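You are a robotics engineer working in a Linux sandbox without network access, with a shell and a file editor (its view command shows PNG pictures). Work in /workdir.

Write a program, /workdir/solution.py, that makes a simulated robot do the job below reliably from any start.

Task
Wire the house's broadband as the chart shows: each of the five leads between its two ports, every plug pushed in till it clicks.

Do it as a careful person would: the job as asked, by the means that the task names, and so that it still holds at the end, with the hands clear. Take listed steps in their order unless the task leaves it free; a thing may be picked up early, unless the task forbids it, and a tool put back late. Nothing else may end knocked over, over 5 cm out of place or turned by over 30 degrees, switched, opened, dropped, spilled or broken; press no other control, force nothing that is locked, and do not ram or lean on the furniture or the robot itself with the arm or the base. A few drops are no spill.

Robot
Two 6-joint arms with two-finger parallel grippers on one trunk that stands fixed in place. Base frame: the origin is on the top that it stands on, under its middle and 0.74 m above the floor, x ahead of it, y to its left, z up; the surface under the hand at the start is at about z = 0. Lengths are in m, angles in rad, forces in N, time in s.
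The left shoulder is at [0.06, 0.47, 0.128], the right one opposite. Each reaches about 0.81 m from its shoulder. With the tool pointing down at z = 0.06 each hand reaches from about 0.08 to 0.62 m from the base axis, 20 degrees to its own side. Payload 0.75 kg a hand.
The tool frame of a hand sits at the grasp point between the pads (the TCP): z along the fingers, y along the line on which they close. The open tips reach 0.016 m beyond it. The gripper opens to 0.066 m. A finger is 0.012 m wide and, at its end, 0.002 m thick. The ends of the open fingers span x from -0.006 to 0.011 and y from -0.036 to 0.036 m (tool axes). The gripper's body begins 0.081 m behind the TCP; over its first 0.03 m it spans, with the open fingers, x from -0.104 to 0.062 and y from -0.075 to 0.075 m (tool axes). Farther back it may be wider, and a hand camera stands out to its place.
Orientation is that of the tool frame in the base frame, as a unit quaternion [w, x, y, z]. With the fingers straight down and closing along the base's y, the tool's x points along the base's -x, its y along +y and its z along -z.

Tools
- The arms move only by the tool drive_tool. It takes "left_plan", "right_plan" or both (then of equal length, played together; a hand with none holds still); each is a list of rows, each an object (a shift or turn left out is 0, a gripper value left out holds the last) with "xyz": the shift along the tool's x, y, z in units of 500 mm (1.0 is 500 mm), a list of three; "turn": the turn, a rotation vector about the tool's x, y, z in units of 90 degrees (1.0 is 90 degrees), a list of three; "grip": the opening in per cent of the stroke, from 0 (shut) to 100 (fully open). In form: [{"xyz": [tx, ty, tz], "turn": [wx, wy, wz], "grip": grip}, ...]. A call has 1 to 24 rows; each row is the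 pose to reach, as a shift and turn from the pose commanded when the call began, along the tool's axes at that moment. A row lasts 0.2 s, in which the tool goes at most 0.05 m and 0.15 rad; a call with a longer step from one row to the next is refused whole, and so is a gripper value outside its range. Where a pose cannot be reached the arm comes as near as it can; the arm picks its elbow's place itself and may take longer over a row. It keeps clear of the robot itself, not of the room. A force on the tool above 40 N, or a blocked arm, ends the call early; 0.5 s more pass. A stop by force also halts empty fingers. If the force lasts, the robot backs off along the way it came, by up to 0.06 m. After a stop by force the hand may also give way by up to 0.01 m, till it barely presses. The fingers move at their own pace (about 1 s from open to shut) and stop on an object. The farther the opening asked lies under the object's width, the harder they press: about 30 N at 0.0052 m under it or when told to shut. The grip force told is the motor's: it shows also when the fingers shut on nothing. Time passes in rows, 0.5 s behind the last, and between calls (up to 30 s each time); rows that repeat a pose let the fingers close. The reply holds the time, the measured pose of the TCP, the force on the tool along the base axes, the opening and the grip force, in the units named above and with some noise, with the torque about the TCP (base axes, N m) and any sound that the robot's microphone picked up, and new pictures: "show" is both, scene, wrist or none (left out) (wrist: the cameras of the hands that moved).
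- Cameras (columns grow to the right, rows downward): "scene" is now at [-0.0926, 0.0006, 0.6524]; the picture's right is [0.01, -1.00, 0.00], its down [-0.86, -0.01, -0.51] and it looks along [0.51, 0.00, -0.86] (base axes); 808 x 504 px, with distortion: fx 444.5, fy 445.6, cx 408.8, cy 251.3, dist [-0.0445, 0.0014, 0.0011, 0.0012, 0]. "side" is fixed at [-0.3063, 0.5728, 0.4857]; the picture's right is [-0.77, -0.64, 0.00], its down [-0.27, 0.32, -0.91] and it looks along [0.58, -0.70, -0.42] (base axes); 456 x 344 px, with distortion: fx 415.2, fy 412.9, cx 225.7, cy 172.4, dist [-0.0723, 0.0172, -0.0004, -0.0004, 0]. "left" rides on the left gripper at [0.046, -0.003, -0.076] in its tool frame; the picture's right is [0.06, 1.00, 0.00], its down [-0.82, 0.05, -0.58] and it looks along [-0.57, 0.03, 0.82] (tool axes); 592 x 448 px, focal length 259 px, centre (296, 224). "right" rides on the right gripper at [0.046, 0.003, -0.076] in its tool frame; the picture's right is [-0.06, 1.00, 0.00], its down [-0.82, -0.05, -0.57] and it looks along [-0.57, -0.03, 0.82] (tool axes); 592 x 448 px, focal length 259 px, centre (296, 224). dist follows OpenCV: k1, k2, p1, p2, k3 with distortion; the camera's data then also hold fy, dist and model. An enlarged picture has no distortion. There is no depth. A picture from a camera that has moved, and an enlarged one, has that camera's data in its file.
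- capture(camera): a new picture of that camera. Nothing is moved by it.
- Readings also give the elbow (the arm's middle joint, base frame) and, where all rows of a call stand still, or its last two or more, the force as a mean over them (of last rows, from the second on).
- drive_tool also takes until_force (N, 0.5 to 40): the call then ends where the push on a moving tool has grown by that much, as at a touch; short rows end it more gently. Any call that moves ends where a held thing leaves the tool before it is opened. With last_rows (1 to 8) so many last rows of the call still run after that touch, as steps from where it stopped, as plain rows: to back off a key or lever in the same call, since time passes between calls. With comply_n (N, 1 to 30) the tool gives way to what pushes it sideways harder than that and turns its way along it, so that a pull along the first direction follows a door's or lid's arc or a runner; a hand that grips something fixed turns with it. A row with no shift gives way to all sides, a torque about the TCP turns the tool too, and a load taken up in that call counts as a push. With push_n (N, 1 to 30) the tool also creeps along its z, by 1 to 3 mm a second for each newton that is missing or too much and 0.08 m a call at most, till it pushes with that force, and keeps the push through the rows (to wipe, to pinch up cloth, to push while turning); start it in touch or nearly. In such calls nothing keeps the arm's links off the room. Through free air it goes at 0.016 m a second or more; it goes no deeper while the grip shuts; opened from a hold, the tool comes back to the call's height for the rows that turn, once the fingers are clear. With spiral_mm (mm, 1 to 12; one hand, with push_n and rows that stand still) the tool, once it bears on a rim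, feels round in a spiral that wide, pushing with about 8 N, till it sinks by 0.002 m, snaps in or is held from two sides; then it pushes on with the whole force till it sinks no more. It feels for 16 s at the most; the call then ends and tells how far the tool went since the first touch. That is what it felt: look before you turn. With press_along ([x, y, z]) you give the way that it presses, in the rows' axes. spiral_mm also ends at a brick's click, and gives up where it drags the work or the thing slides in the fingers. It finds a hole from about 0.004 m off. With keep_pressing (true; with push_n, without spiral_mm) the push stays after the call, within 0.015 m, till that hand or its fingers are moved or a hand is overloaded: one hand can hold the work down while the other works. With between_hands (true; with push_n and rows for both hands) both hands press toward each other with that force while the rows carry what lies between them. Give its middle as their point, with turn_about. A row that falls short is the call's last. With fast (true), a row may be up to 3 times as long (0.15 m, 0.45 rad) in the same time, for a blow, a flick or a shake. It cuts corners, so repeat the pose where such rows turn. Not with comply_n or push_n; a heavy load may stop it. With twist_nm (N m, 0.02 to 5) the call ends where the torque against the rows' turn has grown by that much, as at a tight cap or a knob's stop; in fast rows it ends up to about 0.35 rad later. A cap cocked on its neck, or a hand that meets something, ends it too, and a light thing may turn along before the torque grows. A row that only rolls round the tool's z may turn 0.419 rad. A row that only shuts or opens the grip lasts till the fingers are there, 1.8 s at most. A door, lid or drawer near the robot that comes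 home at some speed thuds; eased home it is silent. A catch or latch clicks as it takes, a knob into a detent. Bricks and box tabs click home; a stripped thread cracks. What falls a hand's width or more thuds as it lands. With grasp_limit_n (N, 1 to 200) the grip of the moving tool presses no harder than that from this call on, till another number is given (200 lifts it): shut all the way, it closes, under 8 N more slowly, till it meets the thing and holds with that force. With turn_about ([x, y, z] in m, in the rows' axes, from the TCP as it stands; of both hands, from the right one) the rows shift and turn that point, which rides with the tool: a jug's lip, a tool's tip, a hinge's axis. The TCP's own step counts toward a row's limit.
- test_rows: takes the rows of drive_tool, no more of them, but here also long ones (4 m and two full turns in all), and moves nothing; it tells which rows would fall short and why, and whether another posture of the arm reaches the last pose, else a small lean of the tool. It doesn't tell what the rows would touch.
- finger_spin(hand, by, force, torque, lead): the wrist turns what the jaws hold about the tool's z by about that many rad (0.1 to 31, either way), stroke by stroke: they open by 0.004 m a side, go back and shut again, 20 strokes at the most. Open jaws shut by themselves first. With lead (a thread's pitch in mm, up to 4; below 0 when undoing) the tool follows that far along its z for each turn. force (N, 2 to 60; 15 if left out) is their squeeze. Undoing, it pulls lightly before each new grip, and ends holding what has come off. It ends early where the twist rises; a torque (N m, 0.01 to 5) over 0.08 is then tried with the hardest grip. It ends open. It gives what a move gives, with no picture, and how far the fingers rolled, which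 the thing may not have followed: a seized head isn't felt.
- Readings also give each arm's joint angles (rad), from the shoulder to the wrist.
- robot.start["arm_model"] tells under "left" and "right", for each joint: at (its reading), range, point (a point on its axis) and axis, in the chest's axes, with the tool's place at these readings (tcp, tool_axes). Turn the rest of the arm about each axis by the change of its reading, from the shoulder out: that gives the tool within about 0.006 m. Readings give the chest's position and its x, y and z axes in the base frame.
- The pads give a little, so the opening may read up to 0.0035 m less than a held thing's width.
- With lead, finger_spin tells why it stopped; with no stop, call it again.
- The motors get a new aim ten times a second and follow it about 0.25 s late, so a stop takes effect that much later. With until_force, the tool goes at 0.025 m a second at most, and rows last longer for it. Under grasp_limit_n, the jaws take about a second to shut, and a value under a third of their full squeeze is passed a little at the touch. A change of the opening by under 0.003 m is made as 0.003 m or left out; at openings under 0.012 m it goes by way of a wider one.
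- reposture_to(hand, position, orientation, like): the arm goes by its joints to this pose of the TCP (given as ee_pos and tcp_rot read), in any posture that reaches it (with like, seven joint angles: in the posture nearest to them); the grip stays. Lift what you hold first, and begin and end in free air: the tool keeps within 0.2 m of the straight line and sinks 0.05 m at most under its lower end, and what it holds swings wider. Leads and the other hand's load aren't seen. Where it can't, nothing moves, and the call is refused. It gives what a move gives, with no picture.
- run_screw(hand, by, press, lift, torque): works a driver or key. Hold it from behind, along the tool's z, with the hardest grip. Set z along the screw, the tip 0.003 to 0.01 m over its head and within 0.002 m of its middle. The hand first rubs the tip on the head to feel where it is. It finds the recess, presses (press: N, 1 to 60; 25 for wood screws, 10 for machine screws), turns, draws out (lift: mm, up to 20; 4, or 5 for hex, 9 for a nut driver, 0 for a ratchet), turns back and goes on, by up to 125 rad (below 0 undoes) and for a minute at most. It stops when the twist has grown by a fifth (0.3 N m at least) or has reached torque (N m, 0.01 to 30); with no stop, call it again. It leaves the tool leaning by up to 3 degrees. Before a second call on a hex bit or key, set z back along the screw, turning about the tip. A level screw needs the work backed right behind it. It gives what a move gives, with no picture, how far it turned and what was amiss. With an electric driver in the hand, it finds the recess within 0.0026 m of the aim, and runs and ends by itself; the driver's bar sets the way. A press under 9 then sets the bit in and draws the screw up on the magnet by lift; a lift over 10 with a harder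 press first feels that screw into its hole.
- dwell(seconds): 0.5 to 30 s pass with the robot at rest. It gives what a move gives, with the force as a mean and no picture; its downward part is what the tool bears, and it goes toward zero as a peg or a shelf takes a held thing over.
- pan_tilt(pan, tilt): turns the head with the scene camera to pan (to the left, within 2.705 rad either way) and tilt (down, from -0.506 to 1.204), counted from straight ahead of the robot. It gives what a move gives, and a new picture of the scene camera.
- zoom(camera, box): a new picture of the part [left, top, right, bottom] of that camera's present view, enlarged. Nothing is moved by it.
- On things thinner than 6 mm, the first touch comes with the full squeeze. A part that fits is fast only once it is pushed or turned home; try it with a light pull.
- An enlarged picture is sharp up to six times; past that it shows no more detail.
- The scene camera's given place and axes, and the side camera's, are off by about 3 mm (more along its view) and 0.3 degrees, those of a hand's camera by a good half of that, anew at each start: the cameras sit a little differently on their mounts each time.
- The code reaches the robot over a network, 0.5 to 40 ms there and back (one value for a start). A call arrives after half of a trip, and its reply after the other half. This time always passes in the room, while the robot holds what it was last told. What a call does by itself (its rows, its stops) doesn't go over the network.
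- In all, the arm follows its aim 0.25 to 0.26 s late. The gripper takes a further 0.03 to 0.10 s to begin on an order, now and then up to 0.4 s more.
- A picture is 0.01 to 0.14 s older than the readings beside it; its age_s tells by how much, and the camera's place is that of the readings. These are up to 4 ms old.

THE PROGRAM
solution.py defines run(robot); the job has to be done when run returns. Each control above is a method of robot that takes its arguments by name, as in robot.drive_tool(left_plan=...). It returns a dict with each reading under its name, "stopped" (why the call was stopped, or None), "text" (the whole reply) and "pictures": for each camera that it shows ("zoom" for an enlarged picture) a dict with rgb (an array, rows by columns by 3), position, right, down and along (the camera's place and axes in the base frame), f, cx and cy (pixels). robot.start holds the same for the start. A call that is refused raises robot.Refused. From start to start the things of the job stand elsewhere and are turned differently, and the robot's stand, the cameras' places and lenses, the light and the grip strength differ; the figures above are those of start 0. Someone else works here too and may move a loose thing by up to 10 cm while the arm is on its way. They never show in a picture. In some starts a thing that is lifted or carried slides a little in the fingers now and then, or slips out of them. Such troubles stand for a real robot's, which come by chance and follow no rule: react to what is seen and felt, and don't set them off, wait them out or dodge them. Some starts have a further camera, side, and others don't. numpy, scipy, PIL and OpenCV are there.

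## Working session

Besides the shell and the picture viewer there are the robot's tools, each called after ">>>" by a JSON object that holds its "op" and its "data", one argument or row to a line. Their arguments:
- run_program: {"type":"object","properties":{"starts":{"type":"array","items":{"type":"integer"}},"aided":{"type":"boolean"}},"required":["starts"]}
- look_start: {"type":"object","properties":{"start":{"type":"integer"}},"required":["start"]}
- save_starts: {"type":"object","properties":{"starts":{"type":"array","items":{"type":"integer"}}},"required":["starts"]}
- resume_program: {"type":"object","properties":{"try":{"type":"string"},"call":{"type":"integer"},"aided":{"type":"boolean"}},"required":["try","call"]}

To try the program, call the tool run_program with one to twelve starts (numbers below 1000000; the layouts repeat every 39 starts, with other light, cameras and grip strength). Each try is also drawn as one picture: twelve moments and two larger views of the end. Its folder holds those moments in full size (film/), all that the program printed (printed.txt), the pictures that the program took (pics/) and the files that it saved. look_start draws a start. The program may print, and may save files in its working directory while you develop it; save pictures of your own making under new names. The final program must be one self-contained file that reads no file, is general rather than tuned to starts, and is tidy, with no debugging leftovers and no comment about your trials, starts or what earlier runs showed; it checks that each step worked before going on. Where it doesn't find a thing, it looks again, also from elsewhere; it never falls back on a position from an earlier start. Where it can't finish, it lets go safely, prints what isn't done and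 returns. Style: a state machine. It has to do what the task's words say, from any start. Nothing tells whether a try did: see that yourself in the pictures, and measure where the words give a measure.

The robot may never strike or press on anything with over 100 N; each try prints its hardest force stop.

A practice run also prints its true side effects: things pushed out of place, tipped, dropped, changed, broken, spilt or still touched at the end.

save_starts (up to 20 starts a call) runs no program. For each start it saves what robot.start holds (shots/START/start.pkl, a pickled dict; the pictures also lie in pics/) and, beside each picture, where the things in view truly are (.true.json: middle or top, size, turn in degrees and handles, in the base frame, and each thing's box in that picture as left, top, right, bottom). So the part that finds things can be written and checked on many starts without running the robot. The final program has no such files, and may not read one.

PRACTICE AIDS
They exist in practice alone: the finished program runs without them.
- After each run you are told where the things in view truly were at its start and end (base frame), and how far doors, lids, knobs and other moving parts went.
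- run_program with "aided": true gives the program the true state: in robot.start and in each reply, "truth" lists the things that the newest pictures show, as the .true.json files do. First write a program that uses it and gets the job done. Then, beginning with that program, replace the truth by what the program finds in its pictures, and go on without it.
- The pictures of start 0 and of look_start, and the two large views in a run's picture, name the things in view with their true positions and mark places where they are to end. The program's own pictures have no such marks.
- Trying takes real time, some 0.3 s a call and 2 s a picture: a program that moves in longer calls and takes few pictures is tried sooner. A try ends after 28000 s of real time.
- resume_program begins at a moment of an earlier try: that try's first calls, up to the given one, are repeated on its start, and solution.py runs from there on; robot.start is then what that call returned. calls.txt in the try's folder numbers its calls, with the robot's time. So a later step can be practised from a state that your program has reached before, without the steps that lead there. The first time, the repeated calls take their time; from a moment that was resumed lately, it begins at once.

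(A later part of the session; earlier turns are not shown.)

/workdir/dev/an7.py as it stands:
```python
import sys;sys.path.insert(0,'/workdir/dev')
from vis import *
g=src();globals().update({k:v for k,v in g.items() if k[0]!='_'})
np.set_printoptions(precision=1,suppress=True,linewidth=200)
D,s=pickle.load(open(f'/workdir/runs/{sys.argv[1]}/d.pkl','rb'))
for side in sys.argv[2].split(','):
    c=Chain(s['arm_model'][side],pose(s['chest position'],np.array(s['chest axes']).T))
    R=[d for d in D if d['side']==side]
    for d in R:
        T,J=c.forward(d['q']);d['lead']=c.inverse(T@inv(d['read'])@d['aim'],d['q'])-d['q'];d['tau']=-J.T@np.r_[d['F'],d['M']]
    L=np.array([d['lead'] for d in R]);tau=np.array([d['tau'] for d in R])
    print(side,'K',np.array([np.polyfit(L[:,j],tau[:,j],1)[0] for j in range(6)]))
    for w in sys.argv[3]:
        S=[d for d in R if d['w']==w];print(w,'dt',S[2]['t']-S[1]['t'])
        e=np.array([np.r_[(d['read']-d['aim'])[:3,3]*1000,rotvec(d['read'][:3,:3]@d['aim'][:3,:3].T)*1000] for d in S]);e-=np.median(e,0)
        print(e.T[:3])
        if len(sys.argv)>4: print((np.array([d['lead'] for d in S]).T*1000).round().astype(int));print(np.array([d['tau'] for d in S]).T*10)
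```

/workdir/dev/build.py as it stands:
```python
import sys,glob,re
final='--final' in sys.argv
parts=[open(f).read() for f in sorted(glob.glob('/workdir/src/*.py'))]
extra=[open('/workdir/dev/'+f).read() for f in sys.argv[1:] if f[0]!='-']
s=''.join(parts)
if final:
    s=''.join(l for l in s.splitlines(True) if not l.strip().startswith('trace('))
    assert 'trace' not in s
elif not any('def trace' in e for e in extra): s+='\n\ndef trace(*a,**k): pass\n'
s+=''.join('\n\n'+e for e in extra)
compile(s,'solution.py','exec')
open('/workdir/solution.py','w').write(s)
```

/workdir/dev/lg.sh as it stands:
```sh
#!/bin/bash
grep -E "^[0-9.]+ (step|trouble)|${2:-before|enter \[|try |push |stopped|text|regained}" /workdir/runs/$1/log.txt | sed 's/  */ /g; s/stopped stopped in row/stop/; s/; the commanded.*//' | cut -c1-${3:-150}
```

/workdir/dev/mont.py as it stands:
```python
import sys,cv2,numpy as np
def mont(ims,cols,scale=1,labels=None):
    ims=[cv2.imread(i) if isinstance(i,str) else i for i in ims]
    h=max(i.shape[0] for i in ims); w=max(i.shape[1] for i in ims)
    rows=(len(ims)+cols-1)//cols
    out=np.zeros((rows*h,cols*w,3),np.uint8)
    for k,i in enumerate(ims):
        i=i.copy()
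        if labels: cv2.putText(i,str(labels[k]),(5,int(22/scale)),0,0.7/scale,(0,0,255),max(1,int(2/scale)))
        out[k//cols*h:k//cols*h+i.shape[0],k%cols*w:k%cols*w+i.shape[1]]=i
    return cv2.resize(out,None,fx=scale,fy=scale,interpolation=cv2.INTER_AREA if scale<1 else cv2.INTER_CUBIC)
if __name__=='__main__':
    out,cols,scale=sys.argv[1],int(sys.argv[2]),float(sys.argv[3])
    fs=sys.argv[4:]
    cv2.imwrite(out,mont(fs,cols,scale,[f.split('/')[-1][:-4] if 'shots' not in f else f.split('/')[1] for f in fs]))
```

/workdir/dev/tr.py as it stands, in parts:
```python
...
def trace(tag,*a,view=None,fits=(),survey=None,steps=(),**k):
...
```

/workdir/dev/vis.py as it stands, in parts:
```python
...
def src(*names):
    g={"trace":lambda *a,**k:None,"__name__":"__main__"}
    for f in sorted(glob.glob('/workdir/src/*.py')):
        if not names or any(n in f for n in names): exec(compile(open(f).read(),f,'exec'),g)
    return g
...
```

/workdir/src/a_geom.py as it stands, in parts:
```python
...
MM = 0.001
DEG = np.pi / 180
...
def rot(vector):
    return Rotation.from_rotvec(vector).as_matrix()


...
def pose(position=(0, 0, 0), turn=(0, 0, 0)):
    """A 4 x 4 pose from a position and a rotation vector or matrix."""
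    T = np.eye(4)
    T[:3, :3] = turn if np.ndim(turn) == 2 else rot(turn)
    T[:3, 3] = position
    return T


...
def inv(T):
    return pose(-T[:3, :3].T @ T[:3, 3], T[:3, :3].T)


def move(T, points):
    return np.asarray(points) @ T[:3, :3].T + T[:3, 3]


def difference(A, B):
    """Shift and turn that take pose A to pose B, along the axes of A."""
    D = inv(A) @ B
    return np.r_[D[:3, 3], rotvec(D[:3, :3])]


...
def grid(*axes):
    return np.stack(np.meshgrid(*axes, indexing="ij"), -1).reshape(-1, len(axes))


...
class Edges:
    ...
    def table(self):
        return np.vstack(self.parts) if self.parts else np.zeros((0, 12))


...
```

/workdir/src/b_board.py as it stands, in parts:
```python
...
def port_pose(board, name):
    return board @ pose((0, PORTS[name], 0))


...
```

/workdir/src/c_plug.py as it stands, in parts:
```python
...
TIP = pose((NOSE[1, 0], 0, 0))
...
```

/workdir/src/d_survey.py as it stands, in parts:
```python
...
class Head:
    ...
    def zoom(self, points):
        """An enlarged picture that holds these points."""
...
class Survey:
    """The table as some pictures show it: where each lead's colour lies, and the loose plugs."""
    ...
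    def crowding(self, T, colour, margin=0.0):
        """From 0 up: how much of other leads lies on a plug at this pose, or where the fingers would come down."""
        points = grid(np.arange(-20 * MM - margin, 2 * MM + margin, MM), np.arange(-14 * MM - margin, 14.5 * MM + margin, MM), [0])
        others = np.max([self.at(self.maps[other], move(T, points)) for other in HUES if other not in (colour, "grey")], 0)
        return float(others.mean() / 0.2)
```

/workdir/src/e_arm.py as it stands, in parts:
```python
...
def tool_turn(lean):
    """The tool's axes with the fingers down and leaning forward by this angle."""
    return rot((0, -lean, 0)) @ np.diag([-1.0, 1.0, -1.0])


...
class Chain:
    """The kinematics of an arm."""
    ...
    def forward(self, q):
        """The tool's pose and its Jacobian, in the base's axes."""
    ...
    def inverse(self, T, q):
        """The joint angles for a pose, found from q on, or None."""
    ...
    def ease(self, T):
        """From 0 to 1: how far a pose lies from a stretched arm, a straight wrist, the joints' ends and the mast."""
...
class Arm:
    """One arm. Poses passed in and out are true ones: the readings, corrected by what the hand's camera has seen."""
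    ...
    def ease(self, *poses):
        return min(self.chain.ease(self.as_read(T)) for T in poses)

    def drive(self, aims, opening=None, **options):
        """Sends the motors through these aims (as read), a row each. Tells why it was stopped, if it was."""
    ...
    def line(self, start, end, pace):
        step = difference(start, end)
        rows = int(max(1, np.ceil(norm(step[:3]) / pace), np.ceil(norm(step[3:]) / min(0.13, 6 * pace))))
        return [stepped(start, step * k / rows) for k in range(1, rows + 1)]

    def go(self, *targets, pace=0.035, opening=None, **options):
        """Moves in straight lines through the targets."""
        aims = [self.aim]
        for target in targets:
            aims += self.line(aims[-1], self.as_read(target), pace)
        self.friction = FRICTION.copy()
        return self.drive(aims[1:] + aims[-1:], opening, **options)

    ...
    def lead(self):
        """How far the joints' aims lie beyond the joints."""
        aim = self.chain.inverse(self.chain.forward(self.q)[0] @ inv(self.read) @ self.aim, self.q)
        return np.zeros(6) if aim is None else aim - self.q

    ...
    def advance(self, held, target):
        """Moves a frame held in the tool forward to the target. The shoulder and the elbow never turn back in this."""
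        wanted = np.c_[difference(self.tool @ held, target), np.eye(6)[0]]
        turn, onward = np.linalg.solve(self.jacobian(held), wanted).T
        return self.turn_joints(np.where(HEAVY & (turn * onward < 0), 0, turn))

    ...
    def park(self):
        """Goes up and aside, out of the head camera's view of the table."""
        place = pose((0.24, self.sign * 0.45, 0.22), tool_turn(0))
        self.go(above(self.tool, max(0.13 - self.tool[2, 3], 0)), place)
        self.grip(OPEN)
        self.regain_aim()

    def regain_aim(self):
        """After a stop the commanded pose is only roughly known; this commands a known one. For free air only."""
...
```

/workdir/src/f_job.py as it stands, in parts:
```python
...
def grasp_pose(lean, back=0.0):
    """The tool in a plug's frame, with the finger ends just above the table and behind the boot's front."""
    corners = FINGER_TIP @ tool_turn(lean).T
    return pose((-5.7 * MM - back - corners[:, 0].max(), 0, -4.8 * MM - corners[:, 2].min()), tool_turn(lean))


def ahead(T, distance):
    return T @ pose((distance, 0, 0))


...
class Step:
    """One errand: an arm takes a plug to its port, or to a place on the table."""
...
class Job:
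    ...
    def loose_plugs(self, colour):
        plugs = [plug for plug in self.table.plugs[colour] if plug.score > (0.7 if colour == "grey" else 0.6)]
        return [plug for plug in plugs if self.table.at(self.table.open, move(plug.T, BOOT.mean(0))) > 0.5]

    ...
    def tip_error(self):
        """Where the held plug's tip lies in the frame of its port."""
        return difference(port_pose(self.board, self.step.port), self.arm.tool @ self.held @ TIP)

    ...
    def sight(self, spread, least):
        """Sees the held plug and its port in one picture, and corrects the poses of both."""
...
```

```bash
cd /workdir && python3 dev/an7.py 026_start0 left,right ABCD
```

```text
left K [-10.7   1.5 138.8  -9.   87.5   0.6]
A dt 1.0999999999999996
[[ 0.5  0.1 -0.4 -0.7  0.2  0.  -0.1  0.9  0.6  0.3 -0.2 -0.6  0.1 -0.4 -0.9  0.2 -0.3 -0.7  0.  -0.2 -0.5 -0.8  0.2  1.2  0.7]
 [ 1.3  0.8  0.8  0.4 -0.3 -0.2 -0.1  0.3 -0.2  0.   0.  -0.3  0.   0.   0.   0.6  0.6  0.3  0.5 -0.4 -0.3 -0.1  0.7  0.7  0.2]
 [-0.6 -0.6 -0.6 -0.2  0.7  0.7  0.6  0.8  0.4  0.4  0.4  0.4  0.   0.   0.  -0.1 -0.1 -0.4 -0.3  0.6  0.4  0.2  0.  -0.6 -0.6]]
B dt 1.2000000000000028
[[-1.2 -1.3 -0.4 -0.9  0.   0.  -0.2  0.  -0.2  0.7  0.6  0.   0.6]
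 [ 0.9 -0.1  1.2  0.4  0.4  0.3  0.  -0.2 -0.2  0.   0.  -0.3 -0.3]
 [-4.7 -3.6 -3.6 -2.2 -1.7 -0.8  0.2  0.7  0.   0.6  0.2  0.3  0.4]]
C dt 0.6999999999999957
[[ 0.1  0.1 -0.4 -0.1  0.2  0.3 -0.5 -0.3 -0.3  0.3 -0.7  0.   0.4 -0.3  0.2  0.4 -0.6]
 [ 2.7  0.  -0.4 -0.4  0.  -1.  -1.2 -0.4  0.3  0.  -0.1 -0.3  0.6  0.5 -0.1  0.1  0. ]
 [-6.5 -3.4 -2.9 -2.  -1.9 -0.3  0.  -0.1 -0.1  0.9  0.9  1.6  1.6  1.9  2.   1.6  1.6]]
D dt 1.2000000000000028
[[-0.5 -0.3 -0.1  0.1  0.5  0.9]
 [-0.3  0.   0.   0.   0.1 -0.4]
 [-2.9 -1.7 -0.7  0.7  1.5  1.9]]
right K [-30.9  -0.4 107.6 -15.5  55.4   0.8]
A dt 1.0999999999999943
[[-0.2  0.2 -0.3 -0.5  0.4  0.  -0.4  0.  -0.4  0.1 -0.4 -0.1 -0.6 -0.3  0.1 -0.4  0.1 -0.4  0.   0.6  1.1  0.8  0.3  0.5  0. ]
 [-0.5  0.3  0.3  0.8  0.   0.1  0.1 -0.4 -0.3 -0.6 -0.6  0.   0.   0.  -0.6 -0.6  0.3  0.3 -0.2  0.   0.7  0.6  0.6  0.4  0.4]
 [ 0.4  0.   0.   0.5  0.9  0.9  0.9  0.7  0.7  0.5  0.5  0.   0.   0.  -0.4 -0.4  0.3  0.3 -0.1 -0.7  0.   0.   0.  -0.1 -0.1]]
B dt 1.2000000000000028
[[ 0.4  0.  -0.4 -0.7 -0.2 -0.6 -0.3  0.3  1.   1.  -0.5  0.1  0.2]
 [ 0.   0.7  0.3 -0.2 -0.5 -0.8 -0.6 -0.4 -1.1  0.2  0.2  0.2  0. ]
 [ 0.2 -0.2  0.1  0.4  0.   0.1  0.4  0.  -0.3 -0.5 -0.5  0.  -0.1]]
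C dt 0.6999999999999886
[[-0.8  0.  -1.  -0.3  0.   0.1  0.   0.1 -0.1  0.1  0.1  0.2  0.2  0.4  0.1 -0.7 -0.1]
 [-1.2  0.6  0.6  0.6  0.6  0.6  0.1 -0.5  0.2 -0.7  0.  -0.6 -0.2  0.2 -0.1 -0.1 -0.1]
 [-2.2 -0.1  0.  -0.1  0.6  0.3  0.   0.3 -0.1 -0.2 -0.3 -0.2  0.7  0.2  0.   0.   0.1]]
D dt 1.1999999999999886
[[-1.3 -0.2 -0.8  0.8  0.2  0.4]
 [-0.6 -0.2 -0.3  0.5  0.9  0.2]
 [-0.6 -0.1 -0.3  0.6  0.7  0.1]]
```

```bash
cd /workdir && python3 dev/an7.py 026_start0 left AC 1
```

```text
left K [-10.7   1.5 138.8  -9.   87.5   0.6]
A dt 1.0999999999999996
[[ 0.5  0.1 -0.4 -0.7  0.2  0.  -0.1  0.9  0.6  0.3 -0.2 -0.6  0.1 -0.4 -0.9  0.2 -0.3 -0.7  0.  -0.2 -0.5 -0.8  0.2  1.2  0.7]
 [ 1.3  0.8  0.8  0.4 -0.3 -0.2 -0.1  0.3 -0.2  0.   0.  -0.3  0.   0.   0.   0.6  0.6  0.3  0.5 -0.4 -0.3 -0.1  0.7  0.7  0.2]
 [-0.6 -0.6 -0.6 -0.2  0.7  0.7  0.6  0.8  0.4  0.4  0.4  0.4  0.   0.   0.  -0.1 -0.1 -0.4 -0.3  0.6  0.4  0.2  0.  -0.6 -0.6]]
[[ -3  -4  -5  -6  -4  -4  -4  -2  -3  -4  -5  -6  -4  -5  -6  -3  -4  -5  -4  -5  -6  -6  -4  -2  -3]
 [ -7  -6  -6  -5  -6  -6  -6  -5  -7  -6  -6  -6  -7  -6  -6  -7  -6  -7  -7  -7  -6  -6  -6  -8  -7]
 [-19 -19 -20 -20 -16 -15 -15 -16 -14 -16 -16 -16 -17 -17 -18 -16 -17 -17 -17 -14 -16 -17 -18 -17 -17]
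 [  2   2   2   1   0   0  -2   0   1   1   1   1   1   1   1  -1  -1  -1   2   1   1   1   2   2   2]
 [ -2  -1  -1   0   0  -3  -2  -1  -2  -1  -2  -2  -1  -1  -1  -3  -3  -3  -2  -3  -2  -2  -3   0   1]
 [ -5  -7  -8  -6  -3  -3   0  -1  -2  -3  -4  -5  -4  -5  -6  -4  -5  -6  -6  -4  -5  -8  -6  -4  -6]]
[[  5.7   4.7   3.7   4.6   4.5   5.5   5.2   3.5   4.7   3.7   3.5   4.1   4.4   3.2   3.9   4.3   3.8   4.5   4.3   4.6   5.3   3.8   5.2   4.1   2.7]
 [ -6.5  -2.5  -2.7  -4.8  -4.   -3.5  -3.3  -3.6  -4.   -0.6  -1.    0.5  -3.7  -1.4  -2.4  -3.5  -3.3  -3.   -1.9  -3.   -5.6  -2.9  -3.7  -1.6   0.6]
 [-18.9 -17.7 -17.  -18.7 -17.8 -16.3 -16.4 -17.7 -17.9 -11.9 -11.5 -10.6 -16.8 -15.2 -16.1 -16.7 -16.3 -17.2 -13.4 -16.5 -18.5 -15.9 -17.9 -16.4  -7.5]
 [ -2.5  -2.4  -2.9  -2.4  -2.3  -2.3  -1.9  -3.   -2.   -1.   -0.8  -0.5  -2.1  -2.   -1.9  -2.2  -1.8  -2.2  -0.9  -1.8  -2.6  -2.1  -1.8  -1.7  -0.4]
 [-11.4 -12.1 -11.6 -11.5 -10.4 -10.5 -10.3 -11.1 -11.7  -9.3  -8.8  -8.7 -10.7 -10.4 -10.6 -11.5 -11.  -11.7  -9.8 -10.6 -11.2 -10.7 -12.1 -12.   -6.7]
 [  0.1   0.1   0.    0.3   0.1  -0.3  -0.1  -0.3   0.4   0.    0.4   0.2  -0.   -0.    0.3   0.1   0.3  -0.    0.1   0.2  -0.2   0.    0.1   0.4  -0. ]]
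C dt 0.6999999999999957
[[ 0.1  0.1 -0.4 -0.1  0.2  0.3 -0.5 -0.3 -0.3  0.3 -0.7  0.   0.4 -0.3  0.2  0.4 -0.6]
 [ 2.7  0.  -0.4 -0.4  0.  -1.  -1.2 -0.4  0.3  0.  -0.1 -0.3  0.6  0.5 -0.1  0.1  0. ]
 [-6.5 -3.4 -2.9 -2.  -1.9 -0.3  0.  -0.1 -0.1  0.9  0.9  1.6  1.6  1.9  2.   1.6  1.6]]
[[ -1  -2  -4  -4  -3  -4  -5  -4  -4  -2  -4  -3  -2  -3  -2  -2  -5]
 [-16 -16 -14 -13 -13 -12 -11 -11  -8  -7  -7  -6  -6  -4  -5  -6  -5]
 [-27 -17 -18 -16 -17 -12 -14 -14 -18 -15 -16 -15 -15 -16 -15 -15 -16]
 [  0   0   2   1   1   2   2   0   2  -1  -1  -1  -1  -1  -2   1   2]
 [  3   1   2   0   0  -3  -2  -4  -2  -2  -3  -3  -6  -5  -3  -4  -5]
 [ -9  -2  -3  -1  -2  -2  -3  -5  -5  -1  -3  -2  -1  -2  -1  -3  -5]]
[[  4.1   2.3   0.7   4.3   3.7   4.5   1.7  -0.1   2.2   2.5   4.7   2.5   4.2   4.8   0.5   5.1   6.1]
 [ -8.8 -14.5 -11.4  -7.7  -2.8  -4.3  -8.8  -2.1  -2.5  -5.3  -7.2  -7.8  -2.6  -2.   -3.1  -0.5   1.6]
 [-16.3 -17.7 -16.8 -13.4 -12.4 -15.2 -15.9 -11.9 -15.4 -17.7 -18.9 -15.3 -15.5 -15.4 -17.5 -15.7 -12.9]
 [ -2.7  -3.6  -3.6  -1.4  -1.6  -1.8  -3.5  -2.1  -2.4  -2.8  -2.8  -2.7  -1.9  -1.2  -3.7  -1.3  -0.3]
 [ -8.5  -5.3  -5.9  -5.5  -7.3  -8.8  -6.7  -7.9  -9.9 -10.6 -10.9  -8.2 -10.7 -11.2 -11.2 -11.9 -11.1]
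 [  0.1  -0.1   0.1   0.5   0.2   0.2  -0.1   0.1   0.1   0.4   0.1   0.3   0.1   0.3  -0.2   0.4   0.1]]
```

```bash
cd /workdir && grep -l -i spiral runs/*/calls.txt runs/*/printed.txt 2>/dev/null; for r in 018_start0 019_start6 020_start0 021_start6; do echo == $r; cut -c1-200 runs/$r/printed.txt | head -14; done; grep -i spiral runs/*/calls.txt | cut -c1-250 | head
```

```text
== 018_start0
start [0. 0. 0.] [0. 0. 0.] [-24.4, -6.2, 1.2] [0.55, -0.62, -0.07] None False [([0.418, -0.162, 0.054], -90.0, 89)]
z+ [0. 0. 0.] [0. 0. 0.] [-19.7, 1.6, -3.5] [0.06, -0.3, -0.01] None False [([0.418, -0.162, 0.054], -90.0, 89)]
z+ [0.  0.  0.1] [0. 0. 0.] [-15.4, 2.9, -7.5] [0.08, 0.03, -0.03] None False [([0.418, -0.162, 0.054], -90.0, 89)]
z0 [0.  0.  0.1] [0. 0. 0.] [-20.7, 2.7, -0.1] [-0.1, -0.26, -0.04] None False [([0.418, -0.162, 0.054], -90.0, 89)]
p+ [-0.6  0.   0.5] [-0.3  2.   0.1] [-21.7, -0.6, -0.8] [-0.3, -0.61, -0.06] None False [([0.417, -0.162, 0.055], -90.0, 87)]
p- [ 0.4  0.4 -0.4] [ 0.2 -1.7 -0. ] [-20.1, 1.4, 11.6] [-0.08, -0.02, -0.07] None False [([0.419, -0.162, 0.054], -90.0, 91)]
p0 [0.1 0.2 0. ] [-0.1 -0.7  0.1] [-21.6, -3.1, 0.8] [0.25, -0.64, -0.01] None False [([0.418, -0.162, 0.054], -90.0, 90)]
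y+ [0.1 0.2 0. ] [-0.1 -0.6  0.1] [-19.7, 0.9, 6.2] [-0.46, -0.61, -0.39] None False [([0.418, -0.162, 0.054], -90.0, 90)]
y- [0.1 0.2 0. ] [-0.1 -0.6  0.1] [-21.8, -2.3, 1.5] [-0.03, -0.48, 0.34] None False [([0.418, -0.162, 0.054], -90.0, 90)]
y0 [0.1 0.2 0. ] [ 0.  -0.6  0.1] [-20.7, 0.3, 2.7] [-0.36, -0.45, 0.02] None False [([0.418, -0.162, 0.054], -90.0, 89)]
== 019_start6
start [0. 0. 0.] [0. 0. 0.] [-17.4, -2.7, 3.0] [0.24, -0.05, 0.15] None False [([0.468, 0.088, 0.054], -90.0, 90)]
z+ [0. 0. 0.] [0. 0. 0.] [-17.7, -2.0, 1.5] [0.02, -0.17, 0.15] None False [([0.468, 0.088, 0.054], -90.0, 90)]
z+ [ 0.1 -0.1  0.2] [0.3 0.2 0.2] [-20.8, 1.6, -6.3] [-0.16, -0.31, 0.15] None False [([0.468, 0.088, 0.054], -90.0, 89)]
z0 [ 0.2 -0.2  0. ] [0.1 0.1 0.6] [-13.4, -6.2, 10.4] [0.37, -0.04, 0.28] None False [([0.468, 0.088, 0.054], -90.0, 90)]
p+ [-0.2 -0.1  0.5] [0.4 2.3 0.9] [-24.0, 5.0, -0.9] [-0.18, -0.62, 0.28] None False [([0.468, 0.088, 0.055], -90.0, 87)]
p- [ 0.7 -0.1 -0.4] [-0.4 -2.   0.1] [-13.0, -6.5, 11.7] [0.11, 0.34, 0.08] None False [([0.469, 0.088, 0.053], -90.0, 92)]
p0 [ 0.6 -0.1  0. ] [-0.  -0.6  0.9] [-21.1, 2.8, -1.2] [-0.2, -0.68, 0.28] None False [([0.469, 0.088, 0.054], -90.0, 90)]
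y+ [0.6 0.  0.1] [ 0.2 -0.4  0.8] [-23.1, 4.4, 0.5] [-0.36, -0.51, -0.23] None False [([0.469, 0.088, 0.054], -90.0, 90)]
y- [0.5 0.  0.1] [ 0.2 -0.2  0.8] [-14.7, -5.8, 7.4] [0.26, -0.7, 0.66] None False [([0.469, 0.088, 0.054], -90.0, 90)]
y0 [0.5 0.  0.1] [ 0.1 -0.3  0.7] [-14.7, -5.9, 8.8] [0.59, -0.22, 0.31] None False [([0.469, 0.088, 0.054], -90.0, 90)]
== 020_start0
start 385.4 [0. 0. 0.] [0. 0. 0.] F [-24.4, -6.2, 1.2] lead [-121.   -0.  -17.  -38.  -27.   -5.]  
x 386.4 [0. 0. 0.] [0. 0. 0.] F [-23.9, -2.9, 2.0] lead [-145.    1.  -15.  -44.  -25.   -9.]  
x 387.3 [ 0.  -0.1  0. ] [-0.1  0.1  0.1] F [-26.0, -6.0, 3.4] lead [-134.    3.  -16.  -43.  -28.   -8.]  
x 388.2 [ 0.  -0.1  0.1] [-0.1  0.2  0.1] F [-28.1, -4.2, 2.9] lead [-165.    2.  -17.  -50.  -30.   -5.]  
x 389.2 [-0.1 -0.1  0.2] [-0.5  0.6  0.1] F [-31.8, -8.9, 3.7] lead [-151.    3.  -21.  -47.  -36.   -8.]  
x 390.1 [-0.1 -0.1  0.3] [-0.7  0.8  0.2] F [-35.1, -12.2, 5.6] lead [-147.    5.  -23.  -45.  -41.   -7.]  
x 391.1 [-0.2 -0.1  0.4] [-0.7  0.9  0.4] F [-36.3, -12.9, 5.4] lead [-150.    5.  -24.  -46.  -43.   -8.]  
x 391.9 [-0.1  0.   0.4] [-0.9  1.2  0.4] F [1.3, 0.6, 6.6] lead [ 4. 10.  7.  3.  3.  2.] stopped in row 2 (right hand): the force on the to 
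== 021_start6
start 520.0 [0. 0. 0.] [0. 0. 0.] F [-17.4, -2.7, 3.0] lead [-177.    3.   -5.  -47.  -16.  -15.]  
x 520.9 [0. 0. 0.] [0. 0. 0.] F [-23.8, 2.2, 1.8] lead [-187.   -0.  -11.  -49.  -26.  -18.]  
x 521.8 [ 0.2 -0.1  0. ] [0.2 0.1 0.5] F [-26.7, 7.2, 3.1] lead [-163.    2.  -13.  -45.  -32.  -29.]  
x 522.7 [ 0.2 -0.2  0. ] [0.3 0.3 0.8] F [-29.6, 8.3, 3.6] lead [-177.    2.  -14.  -49.  -35.  -37.]  
x 523.6 [ 0.2 -0.2  0.2] [0.7 0.7 0.8] F [-34.6, 12.6, 3.9] lead [-181.    3.  -17.  -50.  -41.  -36.]  
x 524.6 [ 0.2 -0.2  0.2] [0.7 0.8 0.8] F [-33.7, 12.2, 4.9] lead [-177.    5.  -16.  -48.  -40.  -36.]  
x 525.5 [ 0.2 -0.2  0.3] [0.8 0.8 0.8] F [-35.6, 14.4, 3.7] lead [-172.    2.  -19.  -47.  -44.  -38.]  
x 526.3 [ 0.3 -0.5  0.3] [1.  1.1 0.7] F [4.2, -4.3, 6.5] lead [-4. 12. 10.  1. 10.  1.] stopped in row 2 (left hand): the force on the too 
```

```bash
cd /workdir && cat > dev/t8.py <<'E'
# built-in spiral
class Exp(Job):
    todo=None
    def survey(self):
        if self.todo is None: self.todo=[('yellow',1,['ROOM 1']),('green',0,['WAN'])]
        if not self.todo: return None
        col,a,self.ports=self.todo.pop(0);self.arm=self.arms[a]
        views=[self.head.zoom(grid([0.06,self.board[0,3]],ys,[0])) for ys in([-0.52,0.03],[-0.03,0.52])]
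        self.table=Survey(views,self.board);g=grasp_pose(30*DEG)
        ps=[p for p in self.loose_plugs(col) if self.arm.ease(p.T@g)>.3]
        if not ps: return self.survey
        p=min(ps,key=lambda p:self.table.crowding(p.T,col))
        self.step=Step(p,self.ports.pop(0),self.arm,g,0)
        trace('step',col,self.step.port)
        self.offs=[(0,0),(2,0),(-2,0),(0,2),(0,-2),(0,0)]
        return self.hover
    def line_up(self):
        arm,port=self.arm,port_pose(self.board,self.step.port)
        off=self.offs.pop(0);P=port@pose((0,off[0]*MM,off[1]*MM))
        for depth in (-19,-14,-9.5,-6,-3):
            arm.advance(self.held@TIP,ahead(P,depth*MM))
            if depth==-9.5: self.sight(1.2*MM,16)
        trace('try',off,self.tip_error())
        arm.clicked=False
        arm.drive([arm.aim]*3,push_n=9 if self.offs else 25,spiral_mm=3,press_along=(arm.aim[:3,:3].T@port[:3,0]).tolist())
        trace('try end',self.tip_error(),arm.force,arm.clicked)
        arm.aim=arm.read
        if not self.offs or arm.clicked: return self.let_go
        arm.drive(arm.line(arm.aim,pose((-.03,0,0))@arm.aim,.003),comply_n=2)
        trace('try back',self.tip_error(),arm.force)
        arm.aim=arm.read;arm.aim_lost=True;arm.regain_aim()
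        arm.go(ahead(port,-.026)@inv(self.held@TIP),pace=.01)
        self.sight(1.5*MM,16);trace('try held',difference(inv(self.step.grasp),self.held))
        return self.line_up
def run(robot): Exp(robot).run()
E
python3 dev/build.py tr.py t8.py
```

```text
(no output)
```

>>> {"op": "run_program", "data": {
  "starts": [0]
}}

```text
start 0: the program ran to its end; ended at 235 s after 142 calls; force stops 0; side effects: none; picture: runs/027_start0/film.png
truly, at the start (base frame, m): grey lead middle [0.264, 0.288, 0.003]; grey plug middle [0.388, 0.25, 0.006], turned -123.0 degrees; grey plug middle [0.349, 0.19, 0.006], turned -123.0 degrees; blue lead middle [0.191, -0.079, 0.004]; blue plug middle [0.323, -0.053, 0.006], turned -94.0 degrees; blue plug middle [0.306, -0.123, 0.006], turned -90.0 degrees; green lead middle [0.232, 0.116, 0.003]; green plug middle [0.359, 0.091, 0.006], turned -117.0 degrees; green plug middle [0.326, 0.027, 0.006], turned -117.0 degrees; yellow lead middle [0.129, -0.194, 0.003]; yellow plug middle [0.258, -0.195, 0.006], turned -106.0 degrees; yellow plug middle [0.238, -0.264, 0.006], turned -107.0 degrees; red lead middle [0.246, -0.072, 0.003]; red plug middle [0.37, -0.037, 0.006], turned -91.0 degrees; red plug middle [0.37, -0.109, 0.006], turned -91.0 degrees; wiring chart middle [0.642, -0.084, 0.173], turned -90.0 degrees
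truly, at the end (base frame, m): grey lead middle [0.264, 0.288, 0.003]; grey plug middle [0.388, 0.25, 0.006], turned -123.0 degrees; grey plug middle [0.349, 0.19, 0.006], turned -123.0 degrees; blue lead middle [0.191, -0.078, 0.004]; blue plug middle [0.323, -0.053, 0.006], turned -94.0 degrees; blue plug middle [0.306, -0.122, 0.006], turned -93.0 degrees; green lead middle [0.278, 0.081, 0.016]; green plug middle [0.423, 0.084, 0.054], turned -90.0 degrees; green plug middle [0.357, -0.009, 0.006], turned -113.0 degrees; yellow lead middle [0.288, -0.16, 0.015]; yellow plug middle [0.393, -0.17, 0.006], turned -109.0 degrees; yellow plug middle [0.42, -0.162, 0.053], turned -90.0 degrees; red lead middle [0.246, -0.072, 0.003]; red plug middle [0.37, -0.037, 0.006], turned -91.0 degrees; red plug middle [0.37, -0.109, 0.006], turned -91.0 degrees
Not done: the grey lead is not in WAN.
Not done: the grey lead is not in LINE.
Not done: the blue lead is not in ROOM 1.
Not done: the blue lead is not in LAN 3.
Not done: the green lead is not in LAN 1.
Not done: the green lead is not in ROOM 2.
Not done: the yellow lead is not in LAN 4.
Not done: the yellow lead is not in ROOM 3.
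Not done: the red lead is not in ROOM 4.
Not done: the red lead is not in LAN 2.
```

```bash
cd /workdir && dev/lg.sh 027_start0 "try |stopped|text" 260
```

```text
24.9 step yellow ROOM 1 
 47.3 try (0, 0) [-3.1 -0.2 -0.5 0.0 -0.1 -0.2] 
 53.4 text the right tool went since the first touch: [0.0057, -0.0002, 0.0002] 
 53.4 stop 3 (right hand): it sank and bears again, or is held from two sides
 53.4 try end [7.6 0.0 -0.7 -0.4 1.0 -0.0] [0.5 1.5 3. ] False 
 56.1 try back [-21.1 1.1 -6.1 -0.8 1.2 0.1] [ 3. 4.2 -3.5] 
 57.8 try held [1.0 -0.1 0.3 0.3 -1.1 -0.1] 
 63.4 try (2, 0) [-4.6 2.8 -2.7 -0.4 0.4 0.3] 
 80.9 text the right tool went since the first touch: [0.0006, -0.0016, 0.0007] 
 80.9 try end [0.9 4.7 -3.6 -0.7 1.7 2.0] [-12.3 -1.2 -0.7] False 
 83.7 try back [-6.5 -13.1 -6.7 -0.9 0.9 -0.3] [ 3.5 3.9 -1.8] 
 85.8 try held [0.3 -0.2 0.8 0.1 -2.7 -0.6] 
 92.6 try (-2, 0) [-4.3 -3.3 -4.2 -0.4 0.3 0.2] 
 106.0 text the right tool went since the first touch: [0.0083, -0.0006, 0.0042] 
 106.0 stop 3 (right hand): it sank and bears again, or is held from two sides
 106.0 try end [8.7 -0.4 -1.0 -0.5 2.5 1.6] [0.4 1.3 3.9] False 
 108.6 try back [-19.6 -0.8 -7.0 -0.9 2.9 1.7] [ 3.9 3.7 -2.5] 
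 110.5 try held [-0.1 -0.1 0.9 0.1 -3.2 -0.1] 
 116.4 try (0, 2) [-1.9 1.7 3.8 0.2 -0.1 0.2] 
 133.7 text the right tool went since the first touch: [0.0016, -0.0013, 0.0005] 
 133.7 try end [2.0 3.6 1.9 0.0 1.9 2.6] [-13.8 -2.6 -1.7] False 
 136.2 try back [-0.6 -6.0 6.2 -0.1 0.4 -0.2] [ 3.2 2.5 -1.5] 
 138.4 try held [-1.1 0.1 0.0 0.3 -0.8 0.8] 
 144.6 try (0, -2) [-2.8 0.1 -3.2 -0.0 0.2 0.1] 
 153.7 text the right tool went since the first touch: [0.006, -0.0004, 0.0002] 
 153.7 stop 3 (right hand): it sank and bears again, or is held from two sides
 153.7 try end [8.0 -0.1 -1.2 0.0 1.0 0.5] [0.5 1.3 3.6] False 
 156.4 try back [-20.4 0.6 -6.7 -0.1 1.3 0.5] [ 2.9 4.1 -2.9] 
 158.1 try held [-1.4 0.0 0.6 0.5 -2.4 0.4] 
 164.4 try (0, 0) [-3.4 -0.6 -1.1 -0.4 0.1 0.0] 
 167.4 text the right tool went since the first touch: [0.0072, 0.0, -0.0007] 
 167.4 stop 3 (right hand): it sank and bears again, or is held from two sides
 167.4 try end [9.5 0.2 -2.2 -0.5 1.8 0.5] [0.8 2.4 1.5] False 
175.4 step green WAN 
 203.0 try (0, 0) [-4.6 1.3 -2.4 -0.3 0.8 0.5] 
 209.8 text the left tool went since the first touch: [0.0081, 0.0009, 0.0003] 
 209.8 stop 3 (left hand): it sank and bears again, or is held from two sides
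 209.8 try end [9.5 -1.0 -1.4 -0.1 2.1 -0.7] [-0.4 0.6 -2.1] False 
 212.3 try back [-19.2 -4.6 -8.6 0.4 2.2 -0.7] [ 3. -6.1 -2.1] 
 214.2 try held [-2.1 0.1 1.8 -0.2 -1.3 0.2] 
 220.4 try (2, 0) [-2.0 0.5 0.1 0.2 -0.1 -0.6] 
 226.7 text the left tool went since the first touch: [0.0051, -0.0002, 0.0001] 
 226.7 text heard: snap 
 226.7 stop 3 (left hand): it sank and bears again, or is held from two sides
 226.7 try end [12.5 -0.3 -0.7 0.6 1.1 -0.4] [-1. -0.1 0.5] True 
```

```bash
cd /workdir && awk '$1>56 && $1<64.5 || $1>84 && $1<93 || $1>194 && $1<204' runs/027_start0/log.txt | grep -v " held" | sed 's/  */ /g' | cut -c1-200
```

```text
 56.1 try back [-21.1 1.1 -6.1 -0.8 1.2 0.1] [ 3. 4.2 -3.5] 
 56.9 regained [2.5 -0.9 2.5 0.3 0.4 -0.1] 
 57.8 sight 52 1 [-0.2 -0.1 -0.1 0.0 -0.0 0.0] [-27.8 -4.0 -12.8 -1.5 0.8 -0.3] s013
57.8 state line_up 
 59.3 nudge [-12.5 0.0 -29.3 13.7 -1.2 -28.7] [3.1 -26.5 -1.5 -9.0 -4.5 8.1] [-9.7 0.0 -31.4 13.7 0.7 -27.8] [-5.6 -8.1 -8.4 4.4 -7.5 -5.2]
 60.2 nudge [-13.4 0.0 -11.8 5.0 -4.1 -14.9] [-5.6 -8.1 -8.4 4.4 -7.5 -5.2] [-12.9 1.0 -7.7 5.5 -7.0 -11.6] [-3.4 -9.0 -12.8 3.3 -3.1 -8.1]
 61.4 nudge [-8.9 5.1 -15.1 3.2 1.9 -16.1] [-3.4 -9.0 -12.8 3.3 -3.1 -8.1] [-12.2 17.8 -13.4 10.7 1.4 -24.3] [-0.2 -4.5 -12.9 -3.4 6.1 2.6]
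 61.4 sight 54 1 [0.3 0.2 0.2 -0.0 0.0 -0.0] [-10.6 0.1 -7.4 -0.7 0.8 0.1] s015
 62.4 nudge [-4.9 0.0 -10.8 -2.5 -0.8 -2.5] [-0.2 -4.5 -12.9 -3.4 6.1 2.6] [-6.4 1.4 -8.2 -3.9 -6.7 -1.5] [0.4 -9.0 -14.1 -2.7 0.8 -4.0]
 63.4 nudge [-5.1 0.0 -10.5 4.1 5.1 -9.9] [0.4 -9.0 -14.1 -2.7 0.8 -4.0] [-2.0 2.1 -13.1 9.0 8.8 -16.4] [-3.3 -10.2 -9.9 -3.9 0.9 3.8]
 63.4 try (2, 0) [-4.6 2.8 -2.7 -0.4 0.4 0.3] 
 84.4 regained [2.1 -0.3 1.7 0.4 0.3 0.0] 
 85.8 sight 62 1 [-0.1 -0.2 0.0 0.0 -0.0 0.0] [-28.4 -2.9 -13.8 -1.6 -0.6 -0.5] s017
85.8 state line_up 
 87.9 nudge [-32.0 0.0 -26.1 55.1 -1.0 -81.3] [-0.6 -30.5 -4.0 2.9 2.8 -4.3] [-26.2 -0.5 -19.9 48.4 -2.5 -66.2] [-8.1 -6.9 -17.2 11.3 -3.0 -18.9]
 89.0 nudge [-15.8 0.0 -21.5 13.2 3.1 -29.2] [-8.1 -6.9 -17.2 11.3 -3.0 -18.9] [-17.7 0.1 -19.9 15.1 2.7 -32.9] [-6.1 -7.1 -18.2 3.9 4.7 -13.7]
 90.0 nudge [-7.5 0.0 -14.2 1.4 -0.8 -8.9] [-6.1 -7.1 -18.2 3.9 4.7 -13.7] [-11.9 0.0 -20.8 11.6 1.4 -22.2] [-2.6 -7.1 -9.8 -4.0 -5.7 -3.3]
 90.0 sight 39 1 [-0.0 0.4 -0.0 -0.0 -0.0 -0.0] [-7.9 -1.2 -0.2 -0.0 0.2 0.1] s019
 91.5 nudge [-3.6 1.1 -1.1 -4.0 -2.2 2.3] [-2.6 -7.1 -9.8 -4.0 -5.7 -3.3] [-7.4 11.0 0.6 -8.6 -9.0 5.6] [-0.1 -1.3 -13.7 0.6 3.2 -1.0]
 92.6 nudge [-2.9 0.0 -11.2 9.5 7.8 -13.4] [-0.1 -1.3 -13.7 0.6 3.2 -1.0] [-4.0 1.0 -6.0 9.0 5.0 -16.0] [-1.9 -5.4 -17.9 0.9 8.6 -3.6]
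 92.6 try (-2, 0) [-4.3 -3.3 -4.2 -0.4 0.3 0.2] 
194.7 state carry 
 197.4 sight 62 1 [-0.1 -0.0 0.2 -0.0 -0.1 0.0] [-30.0 2.4 -7.8 0.2 0.9 0.1] s036
197.4 state line_up 
 198.7 nudge [-14.5 6.0 -32.4 -5.2 8.1 -20.2] [-1.6 -4.4 -14.6 -8.6 6.0 -3.9] [-15.9 20.9 -16.1 0.9 3.8 -21.6] [-1.0 -7.7 -23.8 -12.7 9.3 2.5]
 199.8 nudge [-8.0 0.0 -26.1 -5.4 3.6 -6.0] [-1.0 -7.7 -23.8 -12.7 9.3 2.5] [-9.1 1.1 -25.9 -0.3 3.6 -14.4] [-0.8 -10.3 -22.7 -16.6 6.2 6.3]
 200.8 nudge [-7.4 0.0 -12.5 -1.5 -1.1 -3.8] [-0.8 -10.3 -22.7 -16.6 6.2 6.3] [-9.6 -0.3 -12.8 2.5 -5.9 -9.2] [0.4 -8.5 -23.4 -17.3 0.8 7.4]
 200.8 sight 30 1 [0.1 0.1 0.1 -0.0 0.0 -0.0] [-9.2 -0.2 -1.5 -0.2 0.2 -0.2] s038
 201.9 nudge [-4.0 3.9 -10.5 -2.2 6.5 -4.0] [0.4 -8.5 -23.4 -17.3 0.8 7.4] [-0.4 3.6 -5.8 -1.5 5.3 -2.0] [-3.9 -5.4 -26.8 -15.4 7.4 1.9]
 203.0 nudge [-8.8 5.3 -11.8 1.9 0.7 -9.7] [-3.9 -5.4 -26.8 -15.4 7.4 1.9] [-12.0 5.6 -10.4 19.4 2.3 -13.9] [1.4 -5.2 -29.6 -13.2 7.7 4.8]
 203.0 try (0, 0) [-4.6 1.3 -2.4 -0.3 0.8 0.5] 
```

```bash
cd /workdir && cat > dev/t9.py <<'E'
import pickle
def trace(*a,**k): pass
def run(robot):
    D=[];rng=np.random.default_rng(int(robot.start['left_ee_pos'][0]*1e4))
    arms=[Arm(robot,s) for s in('left','right')]
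    for a in arms: a.park()
    for arm in arms:
        n=0
        while n<14:
            P=pose((rng.uniform(.15,.42),arm.sign*rng.uniform(-.12,.35),rng.uniform(.13,.17)),rot((0,0,rng.uniform(-.5,.5)))@tool_turn(rng.uniform(15,45)*DEG))
            if arm.ease(P)<.8: continue
            n+=1;arm.go(P);q0=arm.chain.inverse(P,arm.q)
            way=rng.choice([-1,1],6)
            way[2]=-way[1]
            for k in range(3):
                way=-way;before=arm.q
                T=arm.chain.forward(q0+way*np.array([.015,.03,.035,.03,.03,.03]))[0]
                arm.drive(arm.line(arm.aim,T,.01)+[T])
                r=arm.reply;s=arm.side
                if k: D.append(dict(side=s,way=way.copy(),q=arm.q.copy(),dq=arm.q-before,lead=arm.lead(),F=r[s+'_wrist_force'],M=r[s+'_wrist_torque']))
        arm.park()
    pickle.dump((D,{k:v for k,v in robot.start.items() if k!='pictures'}),open('d.pkl','wb'))
E
python3 dev/build.py t9.py
cat > dev/an9.py <<'E'
import sys;sys.path.insert(0,'/workdir/dev')
from vis import *
g=src();globals().update({k:v for k,v in g.items() if k[0]!='_'})
np.set_printoptions(precision=1,suppress=True,linewidth=200)
def feats(c,q):
    T,axes,points=np.eye(4),[],[]
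    for turn,axis,point in zip(rot(c.axes*(q-c.at)[:,None]),c.axes,c.points):
        axes.append(T[:3,:3]@axis);points.append(move(T,point));T=T@pose(point-turn@point,turn)
    T=T@c.tool
    P=[points[2],points[4],move(T,[0,0,-.11]),move(T,[.05,0,-.11])]
    return np.array([[-np.cross(axes[j],p-points[j])[2]*(j<=[1,3,5,5][k]) for k,p in enumerate(P)] for j in range(6)])
def load(run):
    D,s=pickle.load(open(run+'/d.pkl','rb'))
    for side in('left','right'):
        c=Chain(s['arm_model'][side],pose(s['chest position'],np.array(s['chest axes']).T))
        R=[d for d in D if d['side']==side]
        yield side,np.array([feats(c,d['q']) for d in R]),np.array([d['lead'] for d in R])*1000,np.array([d['way'] for d in R]),np.array([d['dq'] for d in R])
if __name__=='__main__':
  for j in range(6):
    print('joint',j)
    for run in sorted(glob.glob(f'/workdir/runs/{sys.argv[1]}_*')):
        for side,G,L,W,dq in load(run):
            gg=G[:,j]@[1,1,1,0];w=W[:,j]
            A=np.c_[np.ones(len(w)),w];r0=(L[:,j]-A@np.linalg.lstsq(A,L[:,j],rcond=None)[0]).std()
            A=np.c_[np.ones(len(w)),w,gg,w*abs(gg)];x=np.linalg.lstsq(A,L[:,j],rcond=None)[0]
            print('  ',run[-2:],side[0],'mean %.1f band %.1f'%(L[:,j].mean(),(L[:,j]*w).mean()),x,'g %.2f..%.2f res %.1f -> %.1f'%(gg.min(),gg.max(),r0,(L[:,j]-A@x).std()))
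E
```

```text
(no output)
```

>>> {"op": "run_program", "data": {
  "starts": [0,3,6]
}}

```text
start 0: the program ran to its end; ended at 184 s after 122 calls; force stops 0; side effects: none; picture: runs/028_start0/film.png
truly, at the start (base frame, m): grey lead middle [0.264, 0.288, 0.003]; grey plug middle [0.388, 0.25, 0.006], turned -123.0 degrees; grey plug middle [0.349, 0.19, 0.006], turned -123.0 degrees; blue lead middle [0.191, -0.079, 0.004]; blue plug middle [0.323, -0.053, 0.006], turned -94.0 degrees; blue plug middle [0.306, -0.123, 0.006], turned -90.0 degrees; green lead middle [0.232, 0.116, 0.003]; green plug middle [0.359, 0.091, 0.006], turned -117.0 degrees; green plug middle [0.326, 0.027, 0.006], turned -117.0 degrees; yellow lead middle [0.129, -0.194, 0.003]; yellow plug middle [0.258, -0.195, 0.006], turned -106.0 degrees; yellow plug middle [0.238, -0.264, 0.006], turned -107.0 degrees; red lead middle [0.246, -0.072, 0.003]; red plug middle [0.37, -0.037, 0.006], turned -91.0 degrees; red plug middle [0.37, -0.109, 0.006], turned -91.0 degrees; wiring chart middle [0.642, -0.084, 0.173], turned -90.0 degrees
truly, at the end (base frame, m): grey lead middle [0.264, 0.288, 0.003]; grey plug middle [0.388, 0.25, 0.006], turned -123.0 degrees; grey plug middle [0.349, 0.19, 0.006], turned -123.0 degrees; blue lead middle [0.191, -0.079, 0.004]; blue plug middle [0.323, -0.053, 0.006], turned -94.0 degrees; blue plug middle [0.306, -0.123, 0.006], turned -90.0 degrees; green lead middle [0.232, 0.116, 0.003]; green plug middle [0.359, 0.091, 0.006], turned -117.0 degrees; green plug middle [0.326, 0.027, 0.006], turned -117.0 degrees; yellow lead middle [0.129, -0.194, 0.003]; yellow plug middle [0.258, -0.195, 0.006], turned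 -106.0 degrees; yellow plug middle [0.238, -0.264, 0.006], turned -107.0 degrees; red lead middle [0.246, -0.072, 0.003]; red plug middle [0.37, -0.037, 0.006], turned -91.0 degrees; red plug middle [0.37, -0.109, 0.006], turned -91.0 degrees

start 3: the program ran to its end; ended at 184 s after 122 calls; force stops 0; side effects: none; picture: runs/028_start3/film.png
truly, at the start (base frame, m): grey lead middle [0.278, 0.363, 0.003]; grey plug middle [0.404, 0.392, 0.006], turned -93.0 degrees; grey plug middle [0.4, 0.32, 0.006], turned -93.0 degrees; blue lead middle [0.21, -0.042, 0.003]; blue plug middle [0.316, 0.032, 0.006], turned -71.0 degrees; blue plug middle [0.339, -0.036, 0.006], turned -71.0 degrees; green lead middle [0.279, 0.236, 0.003]; green plug middle [0.406, 0.26, 0.006], turned -95.0 degrees; green plug middle [0.4, 0.188, 0.006], turned -95.0 degrees; yellow lead middle [0.218, -0.245, 0.003]; yellow plug middle [0.334, -0.188, 0.006], turned -80.0 degrees; yellow plug middle [0.347, -0.259, 0.006], turned -80.0 degrees; red lead middle [0.275, 0.039, 0.004]; red plug middle [0.396, 0.086, 0.006], turned -84.0 degrees; red plug middle [0.403, 0.014, 0.006], turned -84.0 degrees; wiring chart middle [0.685, 0.096, 0.173], turned -91.0 degrees
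truly, at the end (base frame, m): grey lead middle [0.278, 0.363, 0.003]; grey plug middle [0.404, 0.392, 0.006], turned -93.0 degrees; grey plug middle [0.4, 0.32, 0.006], turned -93.0 degrees; blue lead middle [0.21, -0.042, 0.003]; blue plug middle [0.316, 0.032, 0.006], turned -71.0 degrees; blue plug middle [0.339, -0.036, 0.006], turned -71.0 degrees; green lead middle [0.279, 0.236, 0.003]; green plug middle [0.406, 0.26, 0.006], turned -95.0 degrees; green plug middle [0.4, 0.188, 0.006], turned -95.0 degrees; yellow lead middle [0.218, -0.245, 0.003]; yellow plug middle [0.334, -0.188, 0.006], turned -80.0 degrees; yellow plug middle [0.347, -0.259, 0.006], turned -80.0 degrees; red lead middle [0.275, 0.039, 0.004]; red plug middle [0.396, 0.086, 0.006], turned -84.0 degrees; red plug middle [0.403, 0.014, 0.006], turned -84.0 degrees

start 6: the program ran to its end; ended at 176 s after 122 calls; force stops 0; side effects: none; picture: runs/028_start6/film.png
truly, at the start (base frame, m): grey lead middle [0.308, 0.316, 0.003]; grey plug middle [0.438, 0.311, 0.006], turned -108.0 degrees; grey plug middle [0.415, 0.243, 0.006], turned -108.0 degrees; blue lead middle [0.182, -0.04, 0.003]; blue plug middle [0.309, -0.012, 0.006], turned -91.0 degrees; blue plug middle [0.304, -0.083, 0.006], turned -94.0 degrees; green lead middle [0.273, 0.157, 0.003]; green plug middle [0.403, 0.2, 0.006], turned -81.0 degrees; green plug middle [0.39, 0.13, 0.006], turned -83.0 degrees; yellow lead middle [0.19, -0.246, 0.003]; yellow plug middle [0.314, -0.209, 0.006], turned -89.0 degrees; yellow plug middle [0.315, -0.281, 0.006], turned -89.0 degrees; red lead middle [0.242, 0.041, 0.003]; red plug middle [0.346, 0.07, 0.006], turned -100.0 degrees;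 red plug middle [0.383, -0.001, 0.006], turned -99.0 degrees; wiring chart middle [0.7, -0.005, 0.173], turned -90.0 degrees
truly, at the end (base frame, m): grey lead middle [0.308, 0.316, 0.003]; grey plug middle [0.438, 0.311, 0.006], turned -108.0 degrees; grey plug middle [0.415, 0.243, 0.006], turned -108.0 degrees; blue lead middle [0.182, -0.04, 0.003]; blue plug middle [0.309, -0.012, 0.006], turned -91.0 degrees; blue plug middle [0.304, -0.083, 0.006], turned -94.0 degrees; green lead middle [0.273, 0.157, 0.003]; green plug middle [0.403, 0.2, 0.006], turned -81.0 degrees; green plug middle [0.39, 0.13, 0.006], turned -83.0 degrees; yellow lead middle [0.19, -0.246, 0.003]; yellow plug middle [0.314, -0.209, 0.006], turned -89.0 degrees; yellow plug middle [0.315, -0.281, 0.006], turned -89.0 degrees; red lead middle [0.242, 0.041, 0.003]; red plug middle [0.346, 0.07, 0.006], turned -100.0 degrees; red plug middle [0.383, -0.001, 0.006], turned -99.0 degrees
```

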